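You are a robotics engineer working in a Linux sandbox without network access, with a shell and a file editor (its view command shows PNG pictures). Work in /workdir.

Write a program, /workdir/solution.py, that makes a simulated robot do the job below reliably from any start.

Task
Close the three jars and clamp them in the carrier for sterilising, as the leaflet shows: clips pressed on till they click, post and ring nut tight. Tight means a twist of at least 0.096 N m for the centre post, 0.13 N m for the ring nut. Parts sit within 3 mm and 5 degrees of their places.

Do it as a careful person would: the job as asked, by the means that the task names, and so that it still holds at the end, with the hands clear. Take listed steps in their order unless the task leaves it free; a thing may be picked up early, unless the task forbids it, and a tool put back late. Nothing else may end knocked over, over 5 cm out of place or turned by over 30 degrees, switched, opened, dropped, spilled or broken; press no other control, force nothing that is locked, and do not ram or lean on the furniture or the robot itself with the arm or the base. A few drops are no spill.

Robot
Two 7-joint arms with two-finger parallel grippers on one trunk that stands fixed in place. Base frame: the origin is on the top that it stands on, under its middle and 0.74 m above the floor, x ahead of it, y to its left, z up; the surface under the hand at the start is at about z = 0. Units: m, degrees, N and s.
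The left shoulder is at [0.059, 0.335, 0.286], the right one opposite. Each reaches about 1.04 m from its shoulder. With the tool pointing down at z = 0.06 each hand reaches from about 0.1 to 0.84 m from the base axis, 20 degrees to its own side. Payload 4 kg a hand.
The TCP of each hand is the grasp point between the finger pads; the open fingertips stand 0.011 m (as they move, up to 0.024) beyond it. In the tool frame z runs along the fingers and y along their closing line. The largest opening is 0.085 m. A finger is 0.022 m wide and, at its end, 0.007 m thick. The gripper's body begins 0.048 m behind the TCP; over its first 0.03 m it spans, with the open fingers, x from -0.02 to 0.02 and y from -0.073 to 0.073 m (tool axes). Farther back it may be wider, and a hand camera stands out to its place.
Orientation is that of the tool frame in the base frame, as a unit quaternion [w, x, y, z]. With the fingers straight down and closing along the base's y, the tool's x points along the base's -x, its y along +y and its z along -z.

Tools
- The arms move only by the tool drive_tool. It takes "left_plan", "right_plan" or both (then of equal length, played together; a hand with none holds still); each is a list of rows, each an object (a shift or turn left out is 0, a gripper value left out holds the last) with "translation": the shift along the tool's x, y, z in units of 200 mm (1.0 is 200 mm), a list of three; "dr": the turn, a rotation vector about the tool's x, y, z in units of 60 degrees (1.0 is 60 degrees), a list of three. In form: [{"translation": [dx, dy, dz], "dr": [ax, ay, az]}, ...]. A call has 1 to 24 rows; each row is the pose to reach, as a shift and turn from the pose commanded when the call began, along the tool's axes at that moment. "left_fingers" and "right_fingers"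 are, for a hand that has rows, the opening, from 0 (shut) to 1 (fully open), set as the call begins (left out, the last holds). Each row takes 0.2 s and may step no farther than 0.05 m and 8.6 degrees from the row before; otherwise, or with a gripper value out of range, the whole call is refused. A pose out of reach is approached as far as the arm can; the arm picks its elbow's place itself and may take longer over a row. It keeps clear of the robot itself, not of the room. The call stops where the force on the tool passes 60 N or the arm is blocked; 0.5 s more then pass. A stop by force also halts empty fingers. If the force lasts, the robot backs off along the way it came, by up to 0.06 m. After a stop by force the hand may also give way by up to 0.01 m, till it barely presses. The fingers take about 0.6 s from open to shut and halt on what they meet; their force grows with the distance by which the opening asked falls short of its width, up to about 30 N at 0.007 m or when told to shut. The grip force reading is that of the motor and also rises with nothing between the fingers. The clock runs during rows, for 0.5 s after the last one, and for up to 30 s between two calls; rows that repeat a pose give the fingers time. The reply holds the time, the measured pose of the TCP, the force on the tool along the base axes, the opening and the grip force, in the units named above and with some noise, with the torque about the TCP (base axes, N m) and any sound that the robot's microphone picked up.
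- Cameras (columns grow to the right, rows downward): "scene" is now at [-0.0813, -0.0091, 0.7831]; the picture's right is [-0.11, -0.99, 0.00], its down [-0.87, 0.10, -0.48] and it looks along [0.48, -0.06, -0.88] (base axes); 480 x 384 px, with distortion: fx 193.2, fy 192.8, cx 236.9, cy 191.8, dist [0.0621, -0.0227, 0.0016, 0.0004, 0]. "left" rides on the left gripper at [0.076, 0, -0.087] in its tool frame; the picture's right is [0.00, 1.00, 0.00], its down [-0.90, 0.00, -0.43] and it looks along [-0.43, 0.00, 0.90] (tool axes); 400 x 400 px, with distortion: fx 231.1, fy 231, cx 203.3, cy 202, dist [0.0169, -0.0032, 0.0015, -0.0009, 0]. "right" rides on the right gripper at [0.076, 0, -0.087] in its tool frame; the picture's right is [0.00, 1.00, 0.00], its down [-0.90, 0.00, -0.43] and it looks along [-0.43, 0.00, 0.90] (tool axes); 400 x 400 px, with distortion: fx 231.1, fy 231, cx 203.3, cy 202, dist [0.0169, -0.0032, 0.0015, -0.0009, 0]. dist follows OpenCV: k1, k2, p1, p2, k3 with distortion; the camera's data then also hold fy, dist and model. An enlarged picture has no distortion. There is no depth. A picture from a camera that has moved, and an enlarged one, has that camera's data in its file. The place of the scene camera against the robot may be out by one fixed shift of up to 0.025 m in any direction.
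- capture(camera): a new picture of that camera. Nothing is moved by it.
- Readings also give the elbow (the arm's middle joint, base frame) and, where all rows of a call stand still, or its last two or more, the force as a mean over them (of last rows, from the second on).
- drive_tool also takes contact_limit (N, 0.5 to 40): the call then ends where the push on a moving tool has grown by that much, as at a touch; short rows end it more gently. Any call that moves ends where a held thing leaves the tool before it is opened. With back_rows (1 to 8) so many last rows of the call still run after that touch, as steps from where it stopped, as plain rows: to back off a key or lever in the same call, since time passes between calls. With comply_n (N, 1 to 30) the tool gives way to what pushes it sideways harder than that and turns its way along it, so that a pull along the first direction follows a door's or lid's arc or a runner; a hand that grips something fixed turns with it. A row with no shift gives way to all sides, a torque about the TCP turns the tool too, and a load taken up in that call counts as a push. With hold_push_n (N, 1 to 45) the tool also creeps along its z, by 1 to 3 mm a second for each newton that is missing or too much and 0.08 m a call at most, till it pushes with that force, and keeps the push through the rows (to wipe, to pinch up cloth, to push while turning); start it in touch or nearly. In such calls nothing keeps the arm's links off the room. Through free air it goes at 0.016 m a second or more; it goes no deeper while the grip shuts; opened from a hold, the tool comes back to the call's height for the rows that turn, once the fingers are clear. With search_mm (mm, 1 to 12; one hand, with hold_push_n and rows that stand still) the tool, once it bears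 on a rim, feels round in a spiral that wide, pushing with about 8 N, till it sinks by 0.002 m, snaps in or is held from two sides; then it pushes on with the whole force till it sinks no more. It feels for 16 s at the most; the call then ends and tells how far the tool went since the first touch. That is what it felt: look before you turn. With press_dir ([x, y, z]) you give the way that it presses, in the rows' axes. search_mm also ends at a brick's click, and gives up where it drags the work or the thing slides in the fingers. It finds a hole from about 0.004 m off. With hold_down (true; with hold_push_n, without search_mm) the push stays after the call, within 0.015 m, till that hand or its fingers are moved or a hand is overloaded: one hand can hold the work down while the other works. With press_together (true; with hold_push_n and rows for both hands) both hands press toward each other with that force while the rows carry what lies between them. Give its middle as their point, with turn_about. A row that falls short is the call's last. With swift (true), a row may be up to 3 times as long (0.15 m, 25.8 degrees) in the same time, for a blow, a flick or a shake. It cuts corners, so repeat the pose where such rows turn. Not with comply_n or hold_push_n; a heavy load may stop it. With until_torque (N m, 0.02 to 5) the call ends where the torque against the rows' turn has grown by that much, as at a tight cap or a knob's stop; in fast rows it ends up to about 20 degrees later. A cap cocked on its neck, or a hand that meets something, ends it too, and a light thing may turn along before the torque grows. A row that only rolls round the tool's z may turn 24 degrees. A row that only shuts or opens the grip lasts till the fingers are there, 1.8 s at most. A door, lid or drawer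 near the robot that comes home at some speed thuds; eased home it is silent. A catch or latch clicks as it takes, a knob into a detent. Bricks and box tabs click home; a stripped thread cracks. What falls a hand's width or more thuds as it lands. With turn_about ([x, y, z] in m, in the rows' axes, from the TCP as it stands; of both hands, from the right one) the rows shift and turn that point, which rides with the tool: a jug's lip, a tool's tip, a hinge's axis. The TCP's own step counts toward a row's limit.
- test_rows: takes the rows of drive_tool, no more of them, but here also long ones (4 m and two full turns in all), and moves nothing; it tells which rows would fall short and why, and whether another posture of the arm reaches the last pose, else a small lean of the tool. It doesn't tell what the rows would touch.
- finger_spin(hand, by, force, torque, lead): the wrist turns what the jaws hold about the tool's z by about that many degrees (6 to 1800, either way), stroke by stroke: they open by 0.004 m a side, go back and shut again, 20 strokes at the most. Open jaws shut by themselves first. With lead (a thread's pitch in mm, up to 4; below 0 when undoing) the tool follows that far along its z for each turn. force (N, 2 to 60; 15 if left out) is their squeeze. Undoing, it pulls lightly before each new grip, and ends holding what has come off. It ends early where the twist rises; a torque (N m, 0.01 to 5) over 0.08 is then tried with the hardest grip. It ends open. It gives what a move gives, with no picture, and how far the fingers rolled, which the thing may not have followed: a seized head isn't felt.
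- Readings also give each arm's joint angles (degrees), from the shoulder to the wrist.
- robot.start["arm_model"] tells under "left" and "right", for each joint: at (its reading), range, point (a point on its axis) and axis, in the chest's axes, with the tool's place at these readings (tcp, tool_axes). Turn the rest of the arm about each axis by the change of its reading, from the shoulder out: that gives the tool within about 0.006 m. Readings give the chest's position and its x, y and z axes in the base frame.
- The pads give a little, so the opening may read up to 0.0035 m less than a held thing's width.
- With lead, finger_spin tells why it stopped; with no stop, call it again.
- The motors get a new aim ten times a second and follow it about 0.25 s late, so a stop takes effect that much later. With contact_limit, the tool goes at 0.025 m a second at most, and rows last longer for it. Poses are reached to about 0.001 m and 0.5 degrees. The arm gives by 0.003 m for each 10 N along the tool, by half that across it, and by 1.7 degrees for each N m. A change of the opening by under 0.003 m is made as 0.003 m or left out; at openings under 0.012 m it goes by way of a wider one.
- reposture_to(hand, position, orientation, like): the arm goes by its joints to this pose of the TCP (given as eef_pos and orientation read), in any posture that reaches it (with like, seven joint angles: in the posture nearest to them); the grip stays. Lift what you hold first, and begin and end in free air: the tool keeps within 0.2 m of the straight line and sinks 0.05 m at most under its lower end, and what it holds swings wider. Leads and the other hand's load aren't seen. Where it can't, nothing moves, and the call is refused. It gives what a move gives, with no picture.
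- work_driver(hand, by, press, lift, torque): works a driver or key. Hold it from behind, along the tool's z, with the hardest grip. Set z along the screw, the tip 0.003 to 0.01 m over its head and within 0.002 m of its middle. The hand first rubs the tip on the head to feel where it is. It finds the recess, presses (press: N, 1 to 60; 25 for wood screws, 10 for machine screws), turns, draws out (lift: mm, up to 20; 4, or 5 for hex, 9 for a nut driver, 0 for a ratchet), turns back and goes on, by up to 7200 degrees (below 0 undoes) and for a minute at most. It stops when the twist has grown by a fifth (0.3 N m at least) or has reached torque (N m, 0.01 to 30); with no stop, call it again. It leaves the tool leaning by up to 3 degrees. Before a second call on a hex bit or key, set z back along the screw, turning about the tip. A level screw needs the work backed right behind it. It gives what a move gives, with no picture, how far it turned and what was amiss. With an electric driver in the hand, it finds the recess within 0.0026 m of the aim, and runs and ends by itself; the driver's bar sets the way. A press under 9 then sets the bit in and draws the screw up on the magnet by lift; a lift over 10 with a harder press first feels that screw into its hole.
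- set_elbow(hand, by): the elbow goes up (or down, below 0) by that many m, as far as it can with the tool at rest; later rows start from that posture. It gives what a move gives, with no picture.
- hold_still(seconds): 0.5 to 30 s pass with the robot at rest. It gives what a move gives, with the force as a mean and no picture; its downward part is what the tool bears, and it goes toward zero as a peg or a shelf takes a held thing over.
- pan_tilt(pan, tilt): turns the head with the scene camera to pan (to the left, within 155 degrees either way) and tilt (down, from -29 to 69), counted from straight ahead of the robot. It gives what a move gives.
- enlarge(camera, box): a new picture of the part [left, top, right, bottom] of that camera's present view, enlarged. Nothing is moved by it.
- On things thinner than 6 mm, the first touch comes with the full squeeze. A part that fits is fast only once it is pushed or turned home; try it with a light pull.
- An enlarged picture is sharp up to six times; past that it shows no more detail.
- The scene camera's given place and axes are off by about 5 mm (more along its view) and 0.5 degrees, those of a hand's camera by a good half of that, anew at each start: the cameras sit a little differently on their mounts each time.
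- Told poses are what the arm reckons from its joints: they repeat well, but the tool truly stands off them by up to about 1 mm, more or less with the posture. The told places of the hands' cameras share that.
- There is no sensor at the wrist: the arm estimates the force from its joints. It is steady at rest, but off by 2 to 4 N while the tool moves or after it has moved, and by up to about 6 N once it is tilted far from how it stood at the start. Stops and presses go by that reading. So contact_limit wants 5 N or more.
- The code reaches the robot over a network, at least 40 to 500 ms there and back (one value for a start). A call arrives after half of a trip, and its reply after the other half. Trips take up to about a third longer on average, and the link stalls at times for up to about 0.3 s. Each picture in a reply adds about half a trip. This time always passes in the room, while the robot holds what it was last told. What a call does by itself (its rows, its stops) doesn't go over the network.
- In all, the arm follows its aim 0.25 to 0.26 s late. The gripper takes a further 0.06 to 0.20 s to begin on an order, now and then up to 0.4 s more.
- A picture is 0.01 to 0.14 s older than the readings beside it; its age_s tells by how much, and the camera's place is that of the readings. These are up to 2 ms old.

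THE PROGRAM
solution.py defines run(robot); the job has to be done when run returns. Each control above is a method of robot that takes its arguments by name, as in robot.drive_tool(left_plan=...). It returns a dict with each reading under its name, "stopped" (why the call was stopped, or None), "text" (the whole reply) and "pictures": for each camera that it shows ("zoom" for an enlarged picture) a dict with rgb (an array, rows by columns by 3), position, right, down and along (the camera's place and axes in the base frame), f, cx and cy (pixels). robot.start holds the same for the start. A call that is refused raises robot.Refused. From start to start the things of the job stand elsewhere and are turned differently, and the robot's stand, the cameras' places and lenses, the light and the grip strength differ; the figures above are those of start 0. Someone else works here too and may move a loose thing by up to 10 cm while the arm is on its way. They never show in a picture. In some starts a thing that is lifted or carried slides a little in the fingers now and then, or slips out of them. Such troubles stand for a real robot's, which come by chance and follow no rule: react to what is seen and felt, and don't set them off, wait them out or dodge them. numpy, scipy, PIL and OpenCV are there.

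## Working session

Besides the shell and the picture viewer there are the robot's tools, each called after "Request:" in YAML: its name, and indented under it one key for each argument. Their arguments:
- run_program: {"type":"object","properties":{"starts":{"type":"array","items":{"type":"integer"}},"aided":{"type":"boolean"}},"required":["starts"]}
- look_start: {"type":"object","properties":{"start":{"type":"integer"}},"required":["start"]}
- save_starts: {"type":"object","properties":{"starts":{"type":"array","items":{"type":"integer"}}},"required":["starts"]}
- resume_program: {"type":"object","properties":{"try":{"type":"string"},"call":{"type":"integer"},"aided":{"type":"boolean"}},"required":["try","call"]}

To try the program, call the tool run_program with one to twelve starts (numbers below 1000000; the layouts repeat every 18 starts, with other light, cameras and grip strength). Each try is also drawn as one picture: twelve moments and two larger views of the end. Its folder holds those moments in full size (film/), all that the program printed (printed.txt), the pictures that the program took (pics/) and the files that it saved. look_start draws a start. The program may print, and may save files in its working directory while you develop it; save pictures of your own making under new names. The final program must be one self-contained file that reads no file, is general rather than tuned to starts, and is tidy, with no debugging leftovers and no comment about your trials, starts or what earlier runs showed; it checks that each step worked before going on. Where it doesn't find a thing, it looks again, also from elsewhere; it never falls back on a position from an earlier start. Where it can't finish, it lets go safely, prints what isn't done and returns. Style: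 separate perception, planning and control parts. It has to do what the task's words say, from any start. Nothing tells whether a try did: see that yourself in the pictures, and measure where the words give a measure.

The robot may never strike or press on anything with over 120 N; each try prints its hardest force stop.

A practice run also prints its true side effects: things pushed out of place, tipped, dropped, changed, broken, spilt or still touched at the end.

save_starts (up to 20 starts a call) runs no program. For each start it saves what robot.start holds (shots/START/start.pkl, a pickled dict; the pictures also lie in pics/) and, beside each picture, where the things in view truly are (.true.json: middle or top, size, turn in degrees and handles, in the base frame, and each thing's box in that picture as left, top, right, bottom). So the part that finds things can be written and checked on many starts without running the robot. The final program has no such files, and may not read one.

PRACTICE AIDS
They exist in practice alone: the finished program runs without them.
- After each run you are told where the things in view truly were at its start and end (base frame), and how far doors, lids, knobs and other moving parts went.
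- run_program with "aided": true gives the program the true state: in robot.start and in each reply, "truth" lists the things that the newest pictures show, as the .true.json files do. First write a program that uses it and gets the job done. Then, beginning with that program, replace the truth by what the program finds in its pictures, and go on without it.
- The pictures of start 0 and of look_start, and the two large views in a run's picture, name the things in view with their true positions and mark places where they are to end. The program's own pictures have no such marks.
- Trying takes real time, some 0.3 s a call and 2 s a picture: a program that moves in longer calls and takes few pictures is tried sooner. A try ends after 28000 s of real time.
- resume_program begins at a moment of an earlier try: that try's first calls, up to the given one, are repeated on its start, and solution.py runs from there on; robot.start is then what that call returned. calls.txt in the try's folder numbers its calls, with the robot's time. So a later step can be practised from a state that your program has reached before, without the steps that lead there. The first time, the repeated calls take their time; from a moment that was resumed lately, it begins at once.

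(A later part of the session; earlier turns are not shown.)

Request:
run_program:
  starts: [1,2,3,4,5,6,7,8,10]
  aided: true

```text
start 1: the program ran to its end; ended at 2068 s after 1267 calls; force stops 0; side effects: none; picture: runs/023_start1/film.png
truly, at the start (base frame, m): little coulis jar middle [0.225, 0.08, 0.05], turned -62.0 degrees; rubber seal middle [0.269, 0.235, 0.019], turned -90.0 degrees; glass lid middle [0.209, -0.256, 0.016], turned 116.0 degrees; little coulis jar middle [0.365, 0.13, 0.05], turned -90.0 degrees; rubber seal middle [0.365, 0.235, 0.019], turned -90.0 degrees; glass lid middle [0.365, -0.24, 0.018], turned -90.0 degrees; little coulis jar middle [0.488, 0.107, 0.05], turned -172.0 degrees; rubber seal middle [0.461, 0.235, 0.019], turned -90.0 degrees; glass lid middle [0.456, -0.207, 0.018], turned -25.0 degrees; three-armed holder middle [0.278, -0.13, 0.018], turned 90.0 degrees; spring clip middle [0.263, -0.396, 0.017], turned 4.0 degrees; spring clip middle [0.335, -0.307, 0.017], turned 14.0 degrees; spring clip middle [0.429, -0.389, 0.017], turned 165.0 degrees; centre post middle [0.255, 0.015, 0.072], turned -90.0 degrees; ring nut middle [0.27, -0.023, 0.02], turned 151.0 degrees; jar carrier leaflet middle [0.628, -0.203, 0.133], turned -90.0 degrees
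truly, at the end (base frame, m): little coulis jar middle [0.434, -0.103, 0.059], turned 32.0 degrees; rubber seal middle [0.436, -0.106, 0.091], turned 30.0 degrees; glass lid middle [0.434, -0.103, 0.1], turned 42.0 degrees; little coulis jar middle [0.35, -0.054, 0.059], turned -119.0 degrees; rubber seal middle [0.347, -0.054, 0.091], turned -91.0 degrees; glass lid middle [0.35, -0.054, 0.1], turned -68.0 degrees; little coulis jar middle [0.434, -0.005, 0.059], turned 167.0 degrees; rubber seal middle [0.436, -0.001, 0.091], turned 150.0 degrees; glass lid middle [0.433, -0.005, 0.1], turned 37.0 degrees; three-armed holder middle [0.412, -0.043, 0.131], turned 150.0 degrees; spring clip middle [0.434, -0.103, 0.102], turned -91.0 degrees; spring clip middle [0.35, -0.054, 0.102], turned 90.0 degrees; spring clip middle [0.434, -0.005, 0.102], turned 90.0 degrees; centre post middle [0.406, -0.054, 0.087], turned -119.0 degrees; ring nut middle [0.406, -0.054, 0.166], turned -75.0 degrees; little blue t-shirt middle [0.486, 0.433, 0.035], its own corners (two of the hem, then the upper outer ends) [[0.411, 0.435, 0.002], [0.477, 0.44, 0.001], [0.539, 0.342, 0.001], [0.428, 0.515, 0.001]], the middle of its top edge [0.575, 0.41, 0.002], 21% lying open
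[249|382s] survey board (365.2,-55.8,0.0|y-0.0 t0.0) missing [] cpu 75.5
[274|543s] tighten 1415 685! 2! 2! True
Setback: the seal does not lie as it should.
[463|780s] SLID seal [-0.  -0.1  1.2] [-0.2 -1.5 -0. ]
Setback: the seal does not lie as it should.
Setback: the seal does not lie as it should.
[532|877s] SLID seal [0.3 0.  0.3] [-0.1  4.1  0. ]
Setback: the seal does not lie as it should.
Setback: the seal does not lie as it should.
[606|967s] SLID seal [ 0.2  0.  -0. ] [-0.1  1.3 -0.1]
Setback: the lid finds nothing to rest on.
Setback: the fingers did not close on the clip.
[1261|2060s] tighten 2182 53! 1! 1! True
[1267|2068s] END real 65 min cpu 5 min rss 372 MB

start 2: the program ran to its end; ended at 1806 s after 1062 calls; force stops 0; side effects: none; picture: runs/023_start2/film.png
truly, at the start (base frame, m): little coulis jar middle [0.223, 0.147, 0.05], turned -143.0 degrees; rubber seal middle [0.269, 0.235, 0.019], turned -90.0 degrees; glass lid middle [0.358, -0.412, 0.017], turned -132.0 degrees; little coulis jar middle [0.368, 0.11, 0.05], turned 151.0 degrees; rubber seal middle [0.365, 0.235, 0.019], turned -90.0 degrees; glass lid middle [0.365, -0.24, 0.018], turned -90.0 degrees; little coulis jar middle [0.495, 0.134, 0.05], turned 134.0 degrees; rubber seal middle [0.461, 0.235, 0.019], turned -90.0 degrees; glass lid middle [0.482, -0.207, 0.018], turned -77.0 degrees; three-armed holder middle [0.215, -0.111, 0.018], turned -155.0 degrees; spring clip middle [0.214, -0.398, 0.017], turned -108.0 degrees; spring clip middle [0.308, -0.296, 0.017], turned -171.0 degrees; spring clip middle [0.482, -0.406, 0.017], turned 84.0 degrees; centre post middle [0.255, 0.015, 0.072], turned -90.0 degrees; ring nut middle [0.257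, 0.055, 0.02], turned 38.0 degrees; jar carrier leaflet middle [0.632, -0.228, 0.133], turned -89.0 degrees
truly, at the end (base frame, m): little coulis jar middle [0.432, -0.102, 0.059], turned 139.0 degrees; rubber seal middle [0.434, -0.105, 0.092], turned 31.0 degrees; glass lid middle [0.432, -0.102, 0.1], turned 151.0 degrees; little coulis jar middle [0.349, -0.054, 0.059], turned 107.0 degrees; rubber seal middle [0.346, -0.054, 0.091], turned -91.0 degrees; glass lid middle [0.349, -0.054, 0.1], turned -78.0 degrees; little coulis jar middle [0.433, -0.006, 0.059], turned 149.0 degrees; rubber seal middle [0.435, -0.003, 0.091], turned 148.0 degrees; glass lid middle [0.433, -0.006, 0.1], turned -33.0 degrees; three-armed holder middle [0.41, -0.044, 0.131], turned 150.0 degrees; spring clip middle [0.432, -0.102, 0.102], turned 90.0 degrees; spring clip middle [0.433, -0.006, 0.102], turned 90.0 degrees; spring clip middle [0.349, -0.054, 0.102], turned 90.0 degrees; centre post middle [0.405, -0.054, 0.087], turned -125.0 degrees; ring nut middle [0.405, -0.054, 0.166], turned 54.0 degrees; little blue t-shirt middle [0.486, 0.433, 0.035], its own corners (two of the hem, then the upper outer ends) [[0.411, 0.435, 0.002], [0.477, 0.44, 0.001], [0.539, 0.342, 0.001], [0.428, 0.515, 0.001]], the middle of its top edge [0.575, 0.41, 0.002], 21% lying open
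[244|363s] survey board (364.2,-55.3,0.0|y0.1 t0.0) missing [] cpu 70.3
[270|534s] tighten 1417 687! 1! 0! True
Setback: the jar is not where it was.
[377|666s] SLID jar [ 1.2 -0.1  3.3] [ 0.8  1.  -0. ]
[630|1022s] SLID clip [-0.4 -0.   3.4] [0.3 0.6 1.4]
[635|1030s] SLID clip [ 0.   0.1 -1.6] [ 0.2 -0.3 -0.3]
[855|1394s] SLID clip [ 0.4 -0.   3.8] [ 0.1  0.4 -0.3]
[950|1538s] SLID nut [ 3.2  0.3 -0.1] [ 2.3 -0.9 -0.2]
[1054|1797s] tighten 2173 37! 2! 2! True
[1062|1806s] END real 59 min cpu 5 min rss 374 MB

start 3: the program ran to its end; ended at 2413 s after 1299 calls; force stops 0; side effects: none; picture: runs/023_start3/film.png
truly, at the start (base frame, m): little coulis jar middle [0.233, 0.059, 0.05], turned -121.0 degrees; rubber seal middle [0.269, 0.185, 0.019], turned -90.0 degrees; glass lid middle [0.281, -0.289, 0.018], turned -176.0 degrees; little coulis jar middle [0.389, 0.046, 0.05], turned 85.0 degrees; rubber seal middle [0.365, 0.185, 0.019], turned -90.0 degrees; little coulis jar middle [0.507, 0.057, 0.05], turned 84.0 degrees; rubber seal middle [0.461, 0.185, 0.019], turned -90.0 degrees; three-armed holder middle [0.278, -0.18, 0.018], turned 90.0 degrees; spring clip middle [0.3, -0.459, 0.018], turned -37.0 degrees; spring clip middle [0.255, -0.384, 0.017], turned -87.0 degrees; spring clip middle [0.422, -0.423, 0.017], turned -36.0 degrees; centre post middle [0.255, -0.035, 0.072], turned -90.0 degrees; ring nut middle [0.201, -0.071, 0.015], turned -90.0 degrees; blue hand towel middle [0.208, -0.537, 0.585], its own corners [[0.335, -0.536, 0.433], [0.098, -0.529, 0.444], [0.073, -0.54, 0.456], [0.343, -0.547, 0.461]], 6% lying open; carrier base middle [0.405, -0.105, 0.025], turned -90.0 degrees; little blue t-shirt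 middle [0.486, 0.383, 0.035], its own corners (two of the hem, then the upper outer ends) [[0.411, 0.385, 0.002], [0.477, 0.39, 0.001], [0.539, 0.292, 0.001], [0.428, 0.465, 0.001]], the middle of its top edge [0.575, 0.36, 0.002], 21% lying open
truly, at the end (base frame, m): little coulis jar middle [0.434, -0.155, 0.059], turned -23.0 degrees; rubber seal middle [0.436, -0.158, 0.091], turned 30.0 degrees; glass lid middle [0.435, -0.155, 0.1], turned -150.0 degrees; little coulis jar middle [0.351, -0.106, 0.059], turned 55.0 degrees; rubber seal middle [0.347, -0.106, 0.091], turned -90.0 degrees; glass lid middle [0.351, -0.107, 0.1], turned -50.0 degrees; little coulis jar middle [0.435, -0.057, 0.059], turned 69.0 degrees; rubber seal middle [0.437, -0.054, 0.092], turned 150.0 degrees; glass lid middle [0.436, -0.057, 0.1], turned -72.0 degrees; three-armed holder middle [0.413, -0.094, 0.131], turned 150.0 degrees; spring clip middle [0.434, -0.155, 0.102], turned -91.0 degrees; spring clip middle [0.351, -0.106, 0.102], turned 89.0 degrees; spring clip middle [0.435, -0.057, 0.102], turned -91.0 degrees; centre post middle [0.406, -0.106, 0.087], turned -98.0 degrees; ring nut middle [0.406, -0.106, 0.166], turned 25.0 degrees; little blue t-shirt middle [0.486, 0.383, 0.035], its own corners (two of the hem, then the upper outer ends) [[0.411, 0.385, 0.002], [0.477, 0.39, 0.001], [0.539, 0.292, 0.001], [0.428, 0.465, 0.001]], the middle of its top edge [0.575, 0.36, 0.002], 21% lying open
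[385|710s] survey board (364.8,-106.8,-0.0|y0.0 t0.0) missing [] cpu 169.0
[411|884s] tighten 1415 685! 0! 0! True
[520|1022s] SLID seal [0.8 0.4 2.6] [ 0.5 -3.7 -0.4]
Setback: the lid does not come down on its seal.
[670|1215s] SLID lid [-0.1 -0.   0. ] [ 0.2  6.8 -0. ]
Setback: the fingers did not close on the clip.
[876|1625s] SLID clip [ 0.3 -0.1  5. ] [-0.1 -0.2 -0.1]
Setback: the clip does not click.
[888|1643s] SLID clip [-1.4  0.3 -7.5] [ 4.6  0.6 -0.3]
[1293|2404s] tighten 2173 11! 1! 2! True
[1299|2413s] END real 74 min cpu 8 min rss 374 MB

start 4: the program ran to its end; ended at 2047 s after 1185 calls; force stops 0; side effects: none; picture: runs/023_start4/film.png
truly, at the start (base frame, m): little coulis jar middle [0.169, 0.14, 0.05], turned 122.0 degrees; rubber seal middle [0.219, 0.235, 0.019], turned -90.0 degrees; glass lid middle [0.23, -0.262, 0.018], turned 78.0 degrees; little coulis jar middle [0.343, 0.112, 0.05], turned 148.0 degrees; rubber seal middle [0.315, 0.235, 0.019], turned -90.0 degrees; glass lid middle [0.315, -0.24, 0.018], turned -90.0 degrees; little coulis jar middle [0.445, 0.116, 0.05], turned -44.0 degrees; rubber seal middle [0.411, 0.235, 0.019], turned -90.0 degrees; glass lid middle [0.411, -0.24, 0.018], turned -90.0 degrees; three-armed holder middle [0.228, -0.13, 0.018], turned 90.0 degrees; spring clip middle [0.244, -0.412, 0.016], turned 31.0 degrees; spring clip middle [0.315, -0.345, 0.03], turned -90.0 degrees; spring clip middle [0.449, -0.358, 0.017], turned -88.0 degrees; centre post middle [0.205, 0.015, 0.072], turned -90.0 degrees; ring nut middle [0.155, -0.036, 0.015], turned -90.0 degrees; jar carrier leaflet middle [0.591, -0.214, 0.133], turned -90.0 degrees
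truly, at the end (base frame, m): little coulis jar middle [0.383, -0.105, 0.059], turned 145.0 degrees; rubber seal middle [0.385, -0.108, 0.091], turned 33.0 degrees; glass lid middle [0.382, -0.105, 0.1], turned 33.0 degrees; little coulis jar middle [0.3, -0.055, 0.059], turned 96.0 degrees; rubber seal middle [0.296, -0.055, 0.091], turned -91.0 degrees; glass lid middle [0.299, -0.054, 0.1], turned -82.0 degrees; little coulis jar middle [0.384, -0.007, 0.059], turned -89.0 degrees; rubber seal middle [0.386, -0.004, 0.091], turned 149.0 degrees; glass lid middle [0.384, -0.006, 0.1], turned -16.0 degrees; three-armed holder middle [0.361, -0.044, 0.131], turned 151.0 degrees; spring clip middle [0.383, -0.105, 0.102], turned -90.0 degrees; spring clip middle [0.384, -0.007, 0.102], turned -90.0 degrees; spring clip middle [0.3, -0.055, 0.102], turned 90.0 degrees; centre post middle [0.355, -0.055, 0.087], turned -121.0 degrees; ring nut middle [0.355, -0.055, 0.166], turned 18.0 degrees; little blue t-shirt middle [0.436, 0.433, 0.035], its own corners (two of the hem, then the upper outer ends) [[0.361, 0.435, 0.002], [0.427, 0.44, 0.001], [0.489, 0.342, 0.001], [0.378, 0.515, 0.001]], the middle of its top edge [0.525, 0.41, 0.002], 21% lying open
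[389|616s] survey board (314.6,-55.1,0.0|y0.0 t0.0) missing [] cpu 125.8
[416|793s] tighten 1412 682! 2! 1! True
Setback: the seal does not lie as it should.
[621|1070s] SLID seal [ 0.8 -0.2  1.4] [-0.6  2.5 -0.1]
[1179|2038s] tighten 2179 16! 3! 1! True
[1185|2047s] END real 65 min cpu 5 min rss 374 MB

start 5: the program ran to its end; ended at 1882 s after 1017 calls; force stops 0; side effects: none; picture: runs/023_start5/film.png
truly, at the start (base frame, m): little coulis jar middle [0.222, 0.093, 0.05], turned -90.0 degrees; rubber seal middle [0.219, 0.235, 0.019], turned -90.0 degrees; glass lid middle [0.219, -0.24, 0.018], turned -90.0 degrees; little coulis jar middle [0.315, 0.13, 0.05], turned -90.0 degrees; rubber seal middle [0.315, 0.235, 0.019], turned -90.0 degrees; glass lid middle [0.315, -0.24, 0.018], turned -90.0 degrees; little coulis jar middle [0.419, 0.111, 0.05], turned 75.0 degrees; rubber seal middle [0.411, 0.235, 0.019], turned -90.0 degrees; glass lid middle [0.411, -0.24, 0.018], turned -90.0 degrees; three-armed holder middle [0.228, -0.13, 0.018], turned 90.0 degrees; spring clip middle [0.24, -0.415, 0.014], turned -15.0 degrees; spring clip middle [0.274, -0.314, 0.017], turned 126.0 degrees; spring clip middle [0.348, -0.377, 0.017], turned -39.0 degrees; centre post middle [0.205, 0.015, 0.072], turned -90.0 degrees; ring nut middle [0.2, -0.045, 0.037], turned -90.0 degrees; jar carrier leaflet middle [0.587, -0.215, 0.133], turned -91.0 degrees
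truly, at the end (base frame, m): little coulis jar middle [0.384, -0.104, 0.059], turned -16.0 degrees; rubber seal middle [0.386, -0.108, 0.091], turned 30.0 degrees; glass lid middle [0.385, -0.104, 0.1], turned -133.0 degrees; little coulis jar middle [0.301, -0.056, 0.059], turned -136.0 degrees; rubber seal middle [0.297, -0.056, 0.091], turned -92.0 degrees; glass lid middle [0.301, -0.056, 0.1], turned -85.0 degrees; little coulis jar middle [0.385, -0.007, 0.059], turned 25.0 degrees; rubber seal middle [0.387, -0.004, 0.091], turned 147.0 degrees; glass lid middle [0.385, -0.007, 0.1], turned -9.0 degrees; three-armed holder middle [0.361, -0.045, 0.131], turned 150.0 degrees; spring clip middle [0.384, -0.104, 0.102], turned -90.0 degrees; spring clip middle [0.385, -0.007, 0.102], turned 89.0 degrees; spring clip middle [0.301, -0.056, 0.102], turned 89.0 degrees; centre post middle [0.355, -0.055, 0.087], turned -105.0 degrees; ring nut middle [0.355, -0.055, 0.166], turned -82.0 degrees; little blue t-shirt middle [0.436, 0.433, 0.035], its own corners (two of the hem, then the upper outer ends) [[0.361, 0.435, 0.002], [0.427, 0.44, 0.001], [0.489, 0.342, 0.001], [0.378, 0.515, 0.001]], the middle of its top edge [0.525, 0.41, 0.002], 21% lying open
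[248|422s] survey board (315.2,-54.5,0.0|y-0.0 t0.0) missing [] cpu 77.3
[278|607s] tighten 1455 2! 1! 0! True
Setback: the seal does not lie as it should.
[475|890s] SLID seal [0.4 0.  0.3] [-0.3  2.6  0.1]
Setback: the seal does not lie as it should.
[1011|1873s] tighten 2174 43! 1! 1! True
[1017|1882s] END real 57 min cpu 4 min rss 374 MB

start 6: the program ran to its end; ended at 1884 s after 1108 calls; force stops 0; side effects: none; picture: runs/023_start6/film.png
truly, at the start (base frame, m): little coulis jar middle [0.143, 0.091, 0.029], turned -97.0 degrees; rubber seal middle [0.269, 0.235, 0.019], turned -90.0 degrees; glass lid middle [0.257, -0.253, 0.018], turned -68.0 degrees; little coulis jar middle [0.365, 0.13, 0.05], turned -90.0 degrees; rubber seal middle [0.365, 0.235, 0.019], turned -90.0 degrees; glass lid middle [0.372, -0.258, 0.018], turned -79.0 degrees; little coulis jar middle [0.586, 0.12, 0.029], turned -94.0 degrees; rubber seal middle [0.461, 0.235, 0.019], turned -90.0 degrees; glass lid middle [0.466, -0.265, 0.018], turned -4.0 degrees; three-armed holder middle [0.278, -0.13, 0.018], turned 90.0 degrees; spring clip middle [0.221, -0.363, 0.017], turned -126.0 degrees; spring clip middle [0.338, -0.348, 0.017], turned 93.0 degrees; spring clip middle [0.382, -0.408, 0.017], turned -90.0 degrees; centre post middle [0.255, 0.015, 0.072], turned -90.0 degrees; ring nut middle [0.25, -0.045, 0.037], turned -90.0 degrees; jar carrier leaflet middle [0.632, -0.215, 0.133], turned -89.0 degrees
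truly, at the end (base frame, m): little coulis jar middle [0.434, -0.104, 0.059], turned -114.0 degrees; rubber seal middle [0.436, -0.108, 0.091], turned 30.0 degrees; glass lid middle [0.435, -0.104, 0.1], turned -123.0 degrees; little coulis jar middle [0.435, -0.007, 0.059], turned -62.0 degrees; rubber seal middle [0.347, -0.055, 0.091], turned -92.0 degrees; glass lid middle [0.351, -0.055, 0.1], turned -48.0 degrees; little coulis jar middle [0.351, -0.055, 0.059], turned 111.0 degrees; rubber seal middle [0.437, -0.004, 0.091], turned 149.0 degrees; glass lid middle [0.434, -0.007, 0.1], turned 69.0 degrees; three-armed holder middle [0.412, -0.045, 0.131], turned 151.0 degrees; spring clip middle [0.434, -0.104, 0.102], turned -91.0 degrees; spring clip middle [0.435, -0.007, 0.102], turned -91.0 degrees; spring clip middle [0.351, -0.055, 0.102], turned 90.0 degrees; centre post middle [0.406, -0.056, 0.087], turned -43.0 degrees; ring nut middle [0.406, -0.056, 0.166], turned -110.0 degrees; little blue t-shirt middle [0.486, 0.433, 0.035], its own corners (two of the hem, then the upper outer ends) [[0.411, 0.435, 0.002], [0.477, 0.44, 0.001], [0.539, 0.342, 0.001], [0.428, 0.515, 0.001]], the middle of its top edge [0.575, 0.41, 0.002], 21% lying open
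[244|395s] survey board (365.2,-54.5,0.0|y0.0 t0.0) missing [] cpu 74.2
[269|566s] tighten 1431 701! 0! 0! True
Setback: the jar is not where it was.
[675|1140s] !! REFUSED reposture_to was refused: it found no way there; nothing moved
[679|1147s] !! REFUSED reposture_to was refused: it found no way there; nothing moved
[685|1158s] SLID clip [-9.5  0.   8.6] [ 1.3 -0.6 -0. ]
Setback: the holder does not lie as it should.
[1102|1875s] tighten 2174 12! 1! 1! True
[1108|1884s] END real 57 min cpu 4 min rss 374 MB

start 7: the program ran to its end; ended at 1032 s after 617 calls; force stops 0; side effects: none; picture: runs/023_start7/film.png
truly, at the start (base frame, m): little coulis jar middle [0.221, 0.144, 0.05], turned 82.0 degrees; rubber seal middle [0.219, 0.235, 0.019], turned -90.0 degrees; glass lid middle [0.163, -0.253, 0.017], turned 122.0 degrees; little coulis jar middle [0.315, 0.13, 0.05], turned -90.0 degrees; rubber seal middle [0.315, 0.235, 0.019], turned -90.0 degrees; glass lid middle [0.315, -0.24, 0.018], turned -90.0 degrees; little coulis jar middle [0.449, 0.111, 0.05], turned -157.0 degrees; rubber seal middle [0.411, 0.235, 0.019], turned -90.0 degrees; glass lid middle [0.411, -0.24, 0.018], turned -90.0 degrees; three-armed holder middle [0.228, -0.13, 0.018], turned 90.0 degrees; spring clip middle [0.253, -0.41, 0.017], turned -32.0 degrees; spring clip middle [0.315, -0.345, 0.03], turned -90.0 degrees; spring clip middle [0.378, -0.341, 0.017], turned -169.0 degrees; centre post middle [0.205, 0.015, 0.072], turned -90.0 degrees; ring nut middle [0.167, 0.057, 0.014], turned 69.0 degrees; jar carrier leaflet middle [0.58, -0.22, 0.133], turned -90.0 degrees
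truly, at the end (base frame, m): little coulis jar middle [0.385, -0.103, 0.059], turned 115.0 degrees; rubber seal middle [0.219, 0.235, 0.019], turned -90.0 degrees; glass lid middle [0.162, -0.253, 0.017], turned 122.0 degrees; little coulis jar middle [0.299, -0.055, 0.059], turned -119.0 degrees; rubber seal middle [0.315, 0.235, 0.019], turned -90.0 degrees; glass lid middle [0.315, -0.24, 0.018], turned -90.0 degrees; little coulis jar middle [0.518, 0.325, 0.03], turned -89.0 degrees; rubber seal middle [0.385, -0.005, 0.032], turned 150.0 degrees; glass lid middle [0.411, -0.24, 0.018], turned -90.0 degrees; three-armed holder middle [0.228, -0.13, 0.018], turned 90.0 degrees; spring clip middle [0.253, -0.411, 0.016], turned -31.0 degrees; spring clip middle [0.315, -0.345, 0.03], turned -90.0 degrees; spring clip middle [0.378, -0.341, 0.017], turned -169.0 degrees; centre post middle [0.356, -0.055, 0.087], turned -98.0 degrees; ring nut middle [0.167, 0.057, 0.014], turned 69.0 degrees; little blue t-shirt middle [0.436, 0.433, 0.035], its own corners (two of the hem, then the upper outer ends) [[0.361, 0.434, 0.002], [0.427, 0.44, 0.001], [0.489, 0.342, 0.001], [0.378, 0.515, 0.001]], the middle of its top edge [0.526, 0.41, 0.002], 21% lying open
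[347|531s] survey board (315.1,-55.0,0.0|y-0.1 t0.0) missing [] cpu 111.8
[375|697s] tighten 1410 680! 2! 2! True
Setback: the seal does not lie as it should.
Setback: the carrier is not where it was.
[617|1032s] ~~~^^^^^^^^^^^^^^^^^^^^^^^^^^^^^^^^^^^^^^^^^^^^
  File "solution.py", line 34, in persist
    return step(*arguments)
  File "solution.py", line 2481, in next_move
    return self.planner.next_move(seat)
           ~~~~~~~~~~~~~~~~~~~~~~^^^^^^
  File "solution.py", line 2596, in outer
    try: r=inner(self,*a,**k)
           ~~~~~^^^^^^^^^^^^^
  File "solution.py", line 1699, in next_move
    raise Unreachable(f"no {seat.kind.name} can be reached")
<run_path>.Unreachable: no seal can be reached

[617|1032s] END real 28 min cpu 3 min rss 374 MB

start 8: the program ran to its end; ended at 1973 s after 1169 calls; force stops 0; side effects: none; picture: runs/023_start8/film.png
truly, at the start (base frame, m): little coulis jar middle [0.247, 0.101, 0.05], turned -137.0 degrees; rubber seal middle [0.269, 0.235, 0.019], turned -90.0 degrees; glass lid middle [0.258, -0.31, 0.018], turned 102.0 degrees; little coulis jar middle [0.374, 0.112, 0.05], turned -137.0 degrees; rubber seal middle [0.365, 0.235, 0.019], turned -90.0 degrees; little coulis jar middle [0.58, 0.104, 0.03], turned 94.0 degrees; rubber seal middle [0.461, 0.235, 0.019], turned -90.0 degrees; glass lid middle [0.461, -0.24, 0.018], turned -90.0 degrees; three-armed holder middle [0.202, -0.137, 0.016], turned -49.0 degrees; spring clip middle [0.301, -0.408, 0.017], turned -176.0 degrees; spring clip middle [0.346, -0.372, 0.017], turned 19.0 degrees; spring clip middle [0.47, -0.391, 0.017], turned 165.0 degrees; centre post middle [0.255, 0.015, 0.072], turned -90.0 degrees; ring nut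 middle [0.208, 0.019, 0.014], turned 152.0 degrees; jar carrier leaflet middle [0.63, -0.22, 0.133], turned -90.0 degrees; carrier base middle [0.405, -0.055, 0.025], turned -90.0 degrees
truly, at the end (base frame, m): little coulis jar middle [0.349, -0.055, 0.059], turned -116.0 degrees; rubber seal middle [0.434, -0.106, 0.091], turned 30.0 degrees; glass lid middle [0.432, -0.103, 0.1], turned 61.0 degrees; little coulis jar middle [0.433, -0.007, 0.059], turned -169.0 degrees; rubber seal middle [0.346, -0.055, 0.091], turned -90.0 degrees; glass lid middle [0.349, -0.055, 0.1], turned -51.0 degrees; little coulis jar middle [0.432, -0.103, 0.059], turned -52.0 degrees; rubber seal middle [0.435, -0.004, 0.091], turned 150.0 degrees; glass lid middle [0.432, -0.007, 0.1], turned -20.0 degrees; three-armed holder middle [0.39, -0.055, 0.131], turned -90.0 degrees; spring clip middle [0.349, -0.055, 0.102], turned 90.0 degrees; spring clip middle [0.432, -0.103, 0.102], turned 89.0 degrees; spring clip middle [0.433, -0.007, 0.102], turned -90.0 degrees; centre post middle [0.404, -0.055, 0.087], turned -101.0 degrees; ring nut middle [0.404, -0.055, 0.166], turned 131.0 degrees; little blue t-shirt middle [0.486, 0.433, 0.035], its own corners (two of the hem, then the upper outer ends) [[0.411, 0.435, 0.002], [0.477, 0.44, 0.001], [0.539, 0.342, 0.001], [0.428, 0.515, 0.001]], the middle of its top edge [0.575, 0.41, 0.002], 21% lying open
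[308|505s] survey board (365.2,-55.2,0.0|y-0.0 t0.0) missing [] cpu 116.0
[333|667s] tighten 1417 687! 0! 0! True
[583|1002s] SLID lid [-0.8  0.   4.3] [-0.1  0.   0. ]
Setback: the fingers did not close on the clip.
[951|1561s] SLID clip [-3.9 -0.1  2.7] [ 3.2 -0.5  0.2]
[1053|1704s] SLID nut [-0.7 -0.1 -0.4] [-0.8  0.1  1.4]
[1161|1964s] tighten 2171 9! 3! 1! True
[1169|1973s] END real 59 min cpu 5 min rss 369 MB

start 10: the program ran to its end; ended at 1754 s after 1003 calls; force stops 0; side effects: none; picture: runs/023_start10/film.png
truly, at the start (base frame, m): little coulis jar middle [0.238, 0.113, 0.05], turned -149.0 degrees; rubber seal middle [0.269, 0.235, 0.019], turned -90.0 degrees; glass lid middle [0.314, -0.393, 0.018], turned -179.0 degrees; little coulis jar middle [0.375, 0.11, 0.05], turned 121.0 degrees; rubber seal middle [0.365, 0.235, 0.019], turned -90.0 degrees; glass lid middle [0.365, -0.24, 0.018], turned -90.0 degrees; little coulis jar middle [0.477, 0.098, 0.05], turned 119.0 degrees; rubber seal middle [0.461, 0.235, 0.019], turned -90.0 degrees; glass lid middle [0.451, -0.209, 0.018], turned 12.0 degrees; three-armed holder middle [0.278, -0.13, 0.018], turned 90.0 degrees; spring clip middle [0.21, -0.347, 0.016], turned 148.0 degrees; spring clip middle [0.307, -0.302, 0.017], turned -166.0 degrees; spring clip middle [0.421, -0.309, 0.017], turned 159.0 degrees; centre post middle [0.255, 0.015, 0.072], turned -90.0 degrees; ring nut middle [0.269, -0.029, 0.02], turned -81.0 degrees; jar carrier leaflet middle [0.63, -0.22, 0.133], turned -90.0 degrees
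truly, at the end (base frame, m): little coulis jar middle [0.432, -0.103, 0.059], turned -56.0 degrees; rubber seal middle [0.434, -0.106, 0.091], turned 29.0 degrees; glass lid middle [0.432, -0.103, 0.1], turned 36.0 degrees; little coulis jar middle [0.349, -0.055, 0.059], turned 107.0 degrees; rubber seal middle [0.346, -0.055, 0.091], turned -90.0 degrees; glass lid middle [0.349, -0.054, 0.1], turned -79.0 degrees; little coulis jar middle [0.433, -0.007, 0.059], turned 95.0 degrees; rubber seal middle [0.435, -0.004, 0.091], turned 149.0 degrees; glass lid middle [0.433, -0.007, 0.1], turned 64.0 degrees; three-armed holder middle [0.41, -0.044, 0.131], turned 152.0 degrees; spring clip middle [0.432, -0.103, 0.102], turned 90.0 degrees; spring clip middle [0.349, -0.055, 0.102], turned 90.0 degrees; spring clip middle [0.433, -0.007, 0.102], turned 90.0 degrees; centre post middle [0.404, -0.055, 0.087], turned -37.0 degrees; ring nut middle [0.404, -0.055, 0.166], turned 89.0 degrees; little blue t-shirt middle [0.486, 0.433, 0.035], its own corners (two of the hem, then the upper outer ends) [[0.411, 0.435, 0.002], [0.477, 0.44, 0.001], [0.539, 0.342, 0.001], [0.428, 0.515, 0.001]], the middle of its top edge [0.575, 0.41, 0.002], 21% lying open
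[256|421s] survey board (364.9,-55.0,-0.0|y-0.1 t0.0) missing [] cpu 76.5
[282|596s] tighten 1430 700! 0! 0! True
[523|912s] !! REFUSED reposture_to was refused: it found no way there; nothing moved
[524|912s] !! REFUSED reposture_to was refused: it found no way there; nothing moved
[637|1087s] !! REFUSED reposture_to was refused: it found no way there; nothing moved
Setback: the carrier is not where it was.
[994|1742s] tighten 2168 6! 2! 2! True
[1003|1754s] END real 54 min cpu 3 min rss 374 MB
```

```bash
cd /workdir; awk 'NR%8==1' /tmp/mem.txt | head -12 | tr '\n' ';'; echo; grep -nE "DONE|next_move|SETBACK|CLEAR|check_seat|lower|fit (jar|carrier)" runs/023_start7/log.txt | sed -n '8,60p' | cut -d: -f2- | cut -c1-175
```

```text
00:46 378 0 0.54;00:54 2703 0 3.42;01:02 2629 0 0.45;01:10 2674 0 0.61;01:18 2425 0 0.97;01:26 2433 0 1.74;01:34 2437 0 0.74;01:42 2195 0 0.28;01:50 1147 0 0.06;01:58 597 0 0.01;02:06 355 0 0.03;
[396|724s]   fit jar 0.62/748 c1.47 (449.3,111.6,11.6|y-5.7 t0.0) d [0.1 0.3 1.6] 0.0 TRUE(449,111,50|y-157 t0 z10-90)
[403|731s]   fit carrier 0.58/570 c0.79 (356.6,-55.1,10.6|y59.5 t0.0) d [ 1.2 -0.2  0.6] 0.1 TRUE(356,-55,25|y-90 t0 z10-39)
[407|736s] lower 0.1 mm above cpu 0.0
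[409|738s] check_seat
[411|739s]   fit jar 0.57/741 c1.25 (383.2,-8.9,21.9|y-30.6 t2.6) d [-1.3 -1.3  3.2] 2.6 TRUE(385,-6,59|y178 t0 z19-99)
[412|741s] DONE jar (385.5,-6.0,18.7|y-30.6 t0.0) TRUE(385,-6,59|y178 t0 z19-99)
[412|741s] next_move left jar (315.1,129.9,10.0|y-1.3 t0.0) w62/0 pitch 0->0 SEAT (299.6,-54.7,18.7|y-30.5 t0.0) cost 52 cpu 1.4
[416|746s]   fit jar 0.70/765 c1.62 (315.3,130.2,11.5|y-1.3 t0.0) d [0.3 0.3 1.5] 0.0 TRUE(315,130,50|y-90 t0 z10-90)
[421|752s]   fit jar 0.63/760 c1.54 (315.6,130.0,11.7|y-1.3 t0.0) d [ 0.3 -0.2  1.7] 0.0 TRUE(315,130,50|y-90 t0 z10-90)
[428|758s]   fit carrier 0.56/371 c0.54 (356.7,-54.8,10.6|y60.1 t0.0) d [0.1 0.3 0.6] 0.6 
[432|764s] lower -0.0 mm above cpu 0.0
[434|766s] check_seat
[436|767s]   fit jar 0.66/741 c1.52 (298.4,-55.3,20.9|y-30.8 t0.8) d [-0.7 -0.4  2.2] 0.8 TRUE(299,-55,59|y-119 t0 z19-99)
[437|769s] DONE jar (299.7,-54.9,18.7|y-30.8 t0.0) TRUE(299,-55,59|y-119 t0 z19-99)
[437|769s] next_move left jar (221.4,143.6,10.0|y-2.2 t0.0) w62/0 pitch 15->15 SEAT (385.2,-104.1,18.7|y30.1 t0.0) cost 201 cpu 0.7
[441|773s]   fit jar 0.73/625 c1.61 (221.7,143.4,11.5|y-2.2 t0.0) d [ 0.2 -0.2  1.5] 0.0 TRUE(221,144,50|y82 t0 z10-90)
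[446|779s]   fit jar 0.69/718 c1.40 (222.0,143.2,11.3|y-2.2 t0.0) d [ 0.3 -0.2  1.3] 0.0 TRUE(221,144,50|y83 t0 z10-90)
[453|788s]   fit carrier 0.62/406 c0.56 (356.7,-54.5,10.7|y61.0 t0.0) d [0.  0.3 0.7] 1.0 TRUE(356,-55,25|y-90 t0 z10-39)
[457|793s] lower -0.1 mm above cpu 0.0
[459|795s] check_seat
[461|796s]   fit jar 0.66/625 c1.19 (385.6,-103.7,20.0|y30.1 t0.6) d [-0.6  0.1  1.3] 0.6 TRUE(385,-103,59|y115 t0 z19-99)
[462|798s] DONE jar (386.1,-103.3,18.7|y30.1 t0.0) TRUE(385,-103,59|y115 t0 z19-99)
[462|798s] next_move left seal (415.1,235.0,18.0|y-179.9 t0.0) w10/0 pitch 15->15 SEAT (385.5,-6.0,89.2|y61.0 t0.0) cost 281 cpu 1.3
[479|823s]   fit jar 0.62/584 c1.08 (384.9,-6.1,20.5|y-30.6 t0.0) d [-0.6 -0.1  1.8] 0.0 TRUE(385,-6,59|y178 t0 z19-99)
[486|832s] check_seat
[488|833s] CLEAR HAND <run_path>.Setback: the seal does not lie as it should
[500|848s] next_move left seal (384.0,-7.7,95.5|y60.7 t4.4) w10/0 pitch 11->15 SEAT (384.9,-6.1,89.2|y61.0 t0.0) cost 353 cpu 0.6
[519|875s]   fit jar 0.18/108 c0.03 (382.7,-8.5,19.1|y-30.6 t0.0) d [-2.2 -2.4  0.4] 0.0 TRUE(385,-103,59|y115 t0 z19-99)
[519|875s] line_up SETBACK the carrier is not where it was
[519|875s] CLEAR HAND <run_path>.Setback: the carrier is not where it was
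[526|884s] lower SETBACK the seal finds nothing to rest on
[550|929s] next_move SETBACK no seal can be reached
[582|978s] next_move SETBACK no seal can be reached
[617|1032s] next_move SETBACK no seal can be reached
  File "solution.py", line 2481, in next_move
    return self.planner.next_move(seat)
  File "solution.py", line 1699, in next_move
```

View /workdir/runs/023_start7/film.png

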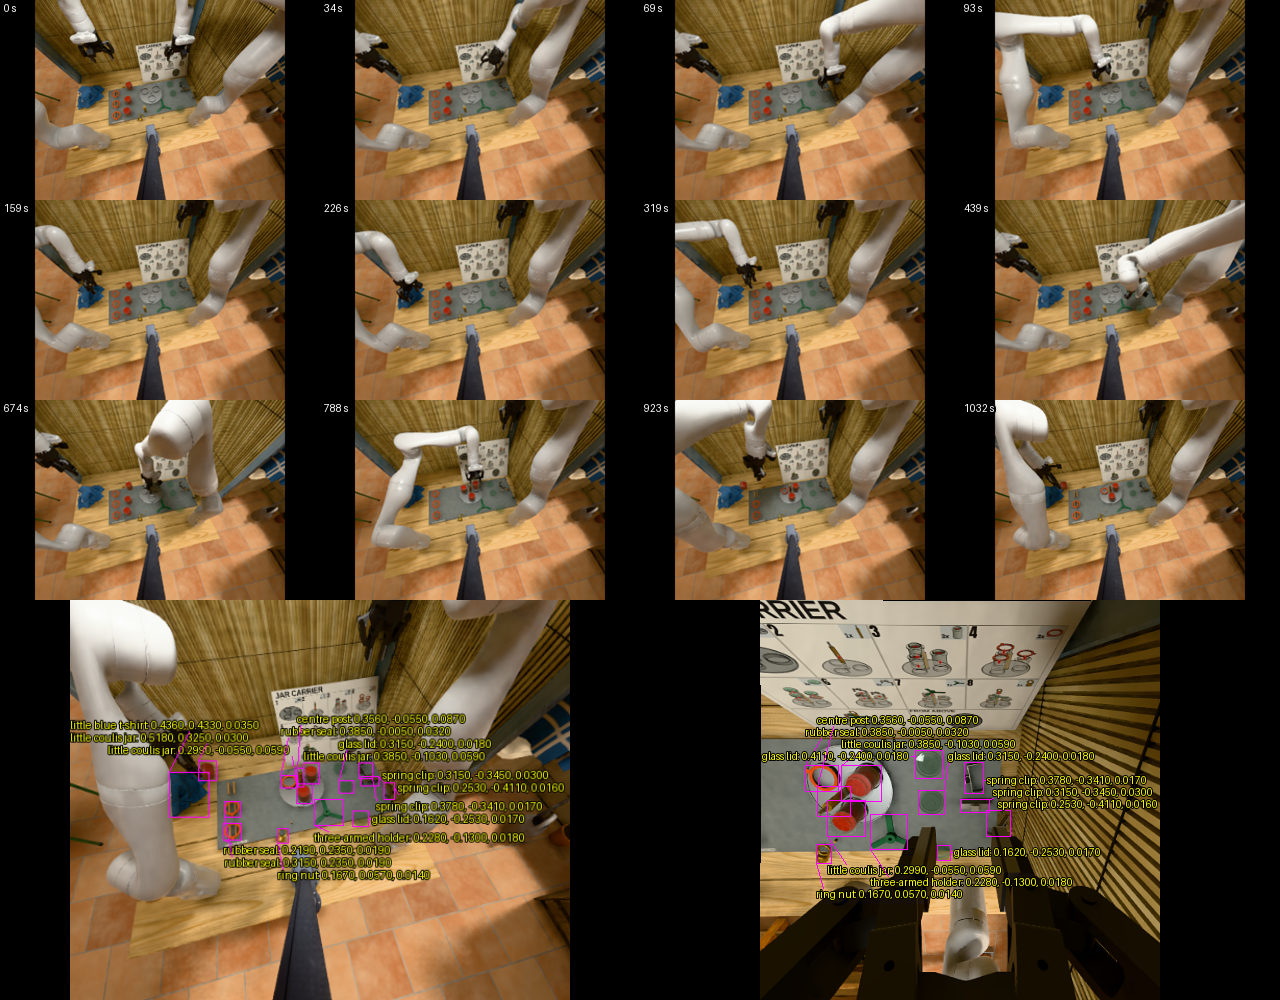

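```bash
cd /workdir && ls && ls runs | tail -30 && wc -l src/* && cat build.sh
```

```text
build.sh
dev
pics
runs
shots
solution.py
src
start0
tools
v
015_start0
015_start4
016_start0
017_start0
017_start1
017_start2
017_start4
017_start6
017_start8
018_start0
019_start0
020_start0
020_start4
021_start11
021_start14
021_start4
021_start9
022_start11
022_start14
022_start4
022_start9
023_start1
023_start10
023_start2
023_start3
023_start4
023_start5
023_start6
023_start7
023_start8
    36 src/00_head.py
   229 src/10_geometry.py
    90 src/20_parts.py
   114 src/30_picture.py
   128 src/32_fit.py
   209 src/34_search.py
   107 src/40_kin.py
   380 src/42_space.py
    52 src/44_views.py
    99 src/46_grips.py
   257 src/48_moves.py
   201 src/50_arm.py
   312 src/60_lookout.py
   137 src/70_handler.py
   170 src/80_job.py
    13 src/90_run.py
  2534 total
#!/bin/bash
# build.sh [experiment file [state.pkl]]: without one, the final program
cd /workdir
if [ -n "$1" ]; then cat $(ls src/*.py | grep -v 90_) dev/dbg.py "$1" > solution.py; else cat src/*.py > solution.py; fi
if [ -n "$2" ]; then echo "BLOB='$(base64 -w0 $2)'" >> solution.py; fi
python3 -m py_compile solution.py && rm -rf __pycache__
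```

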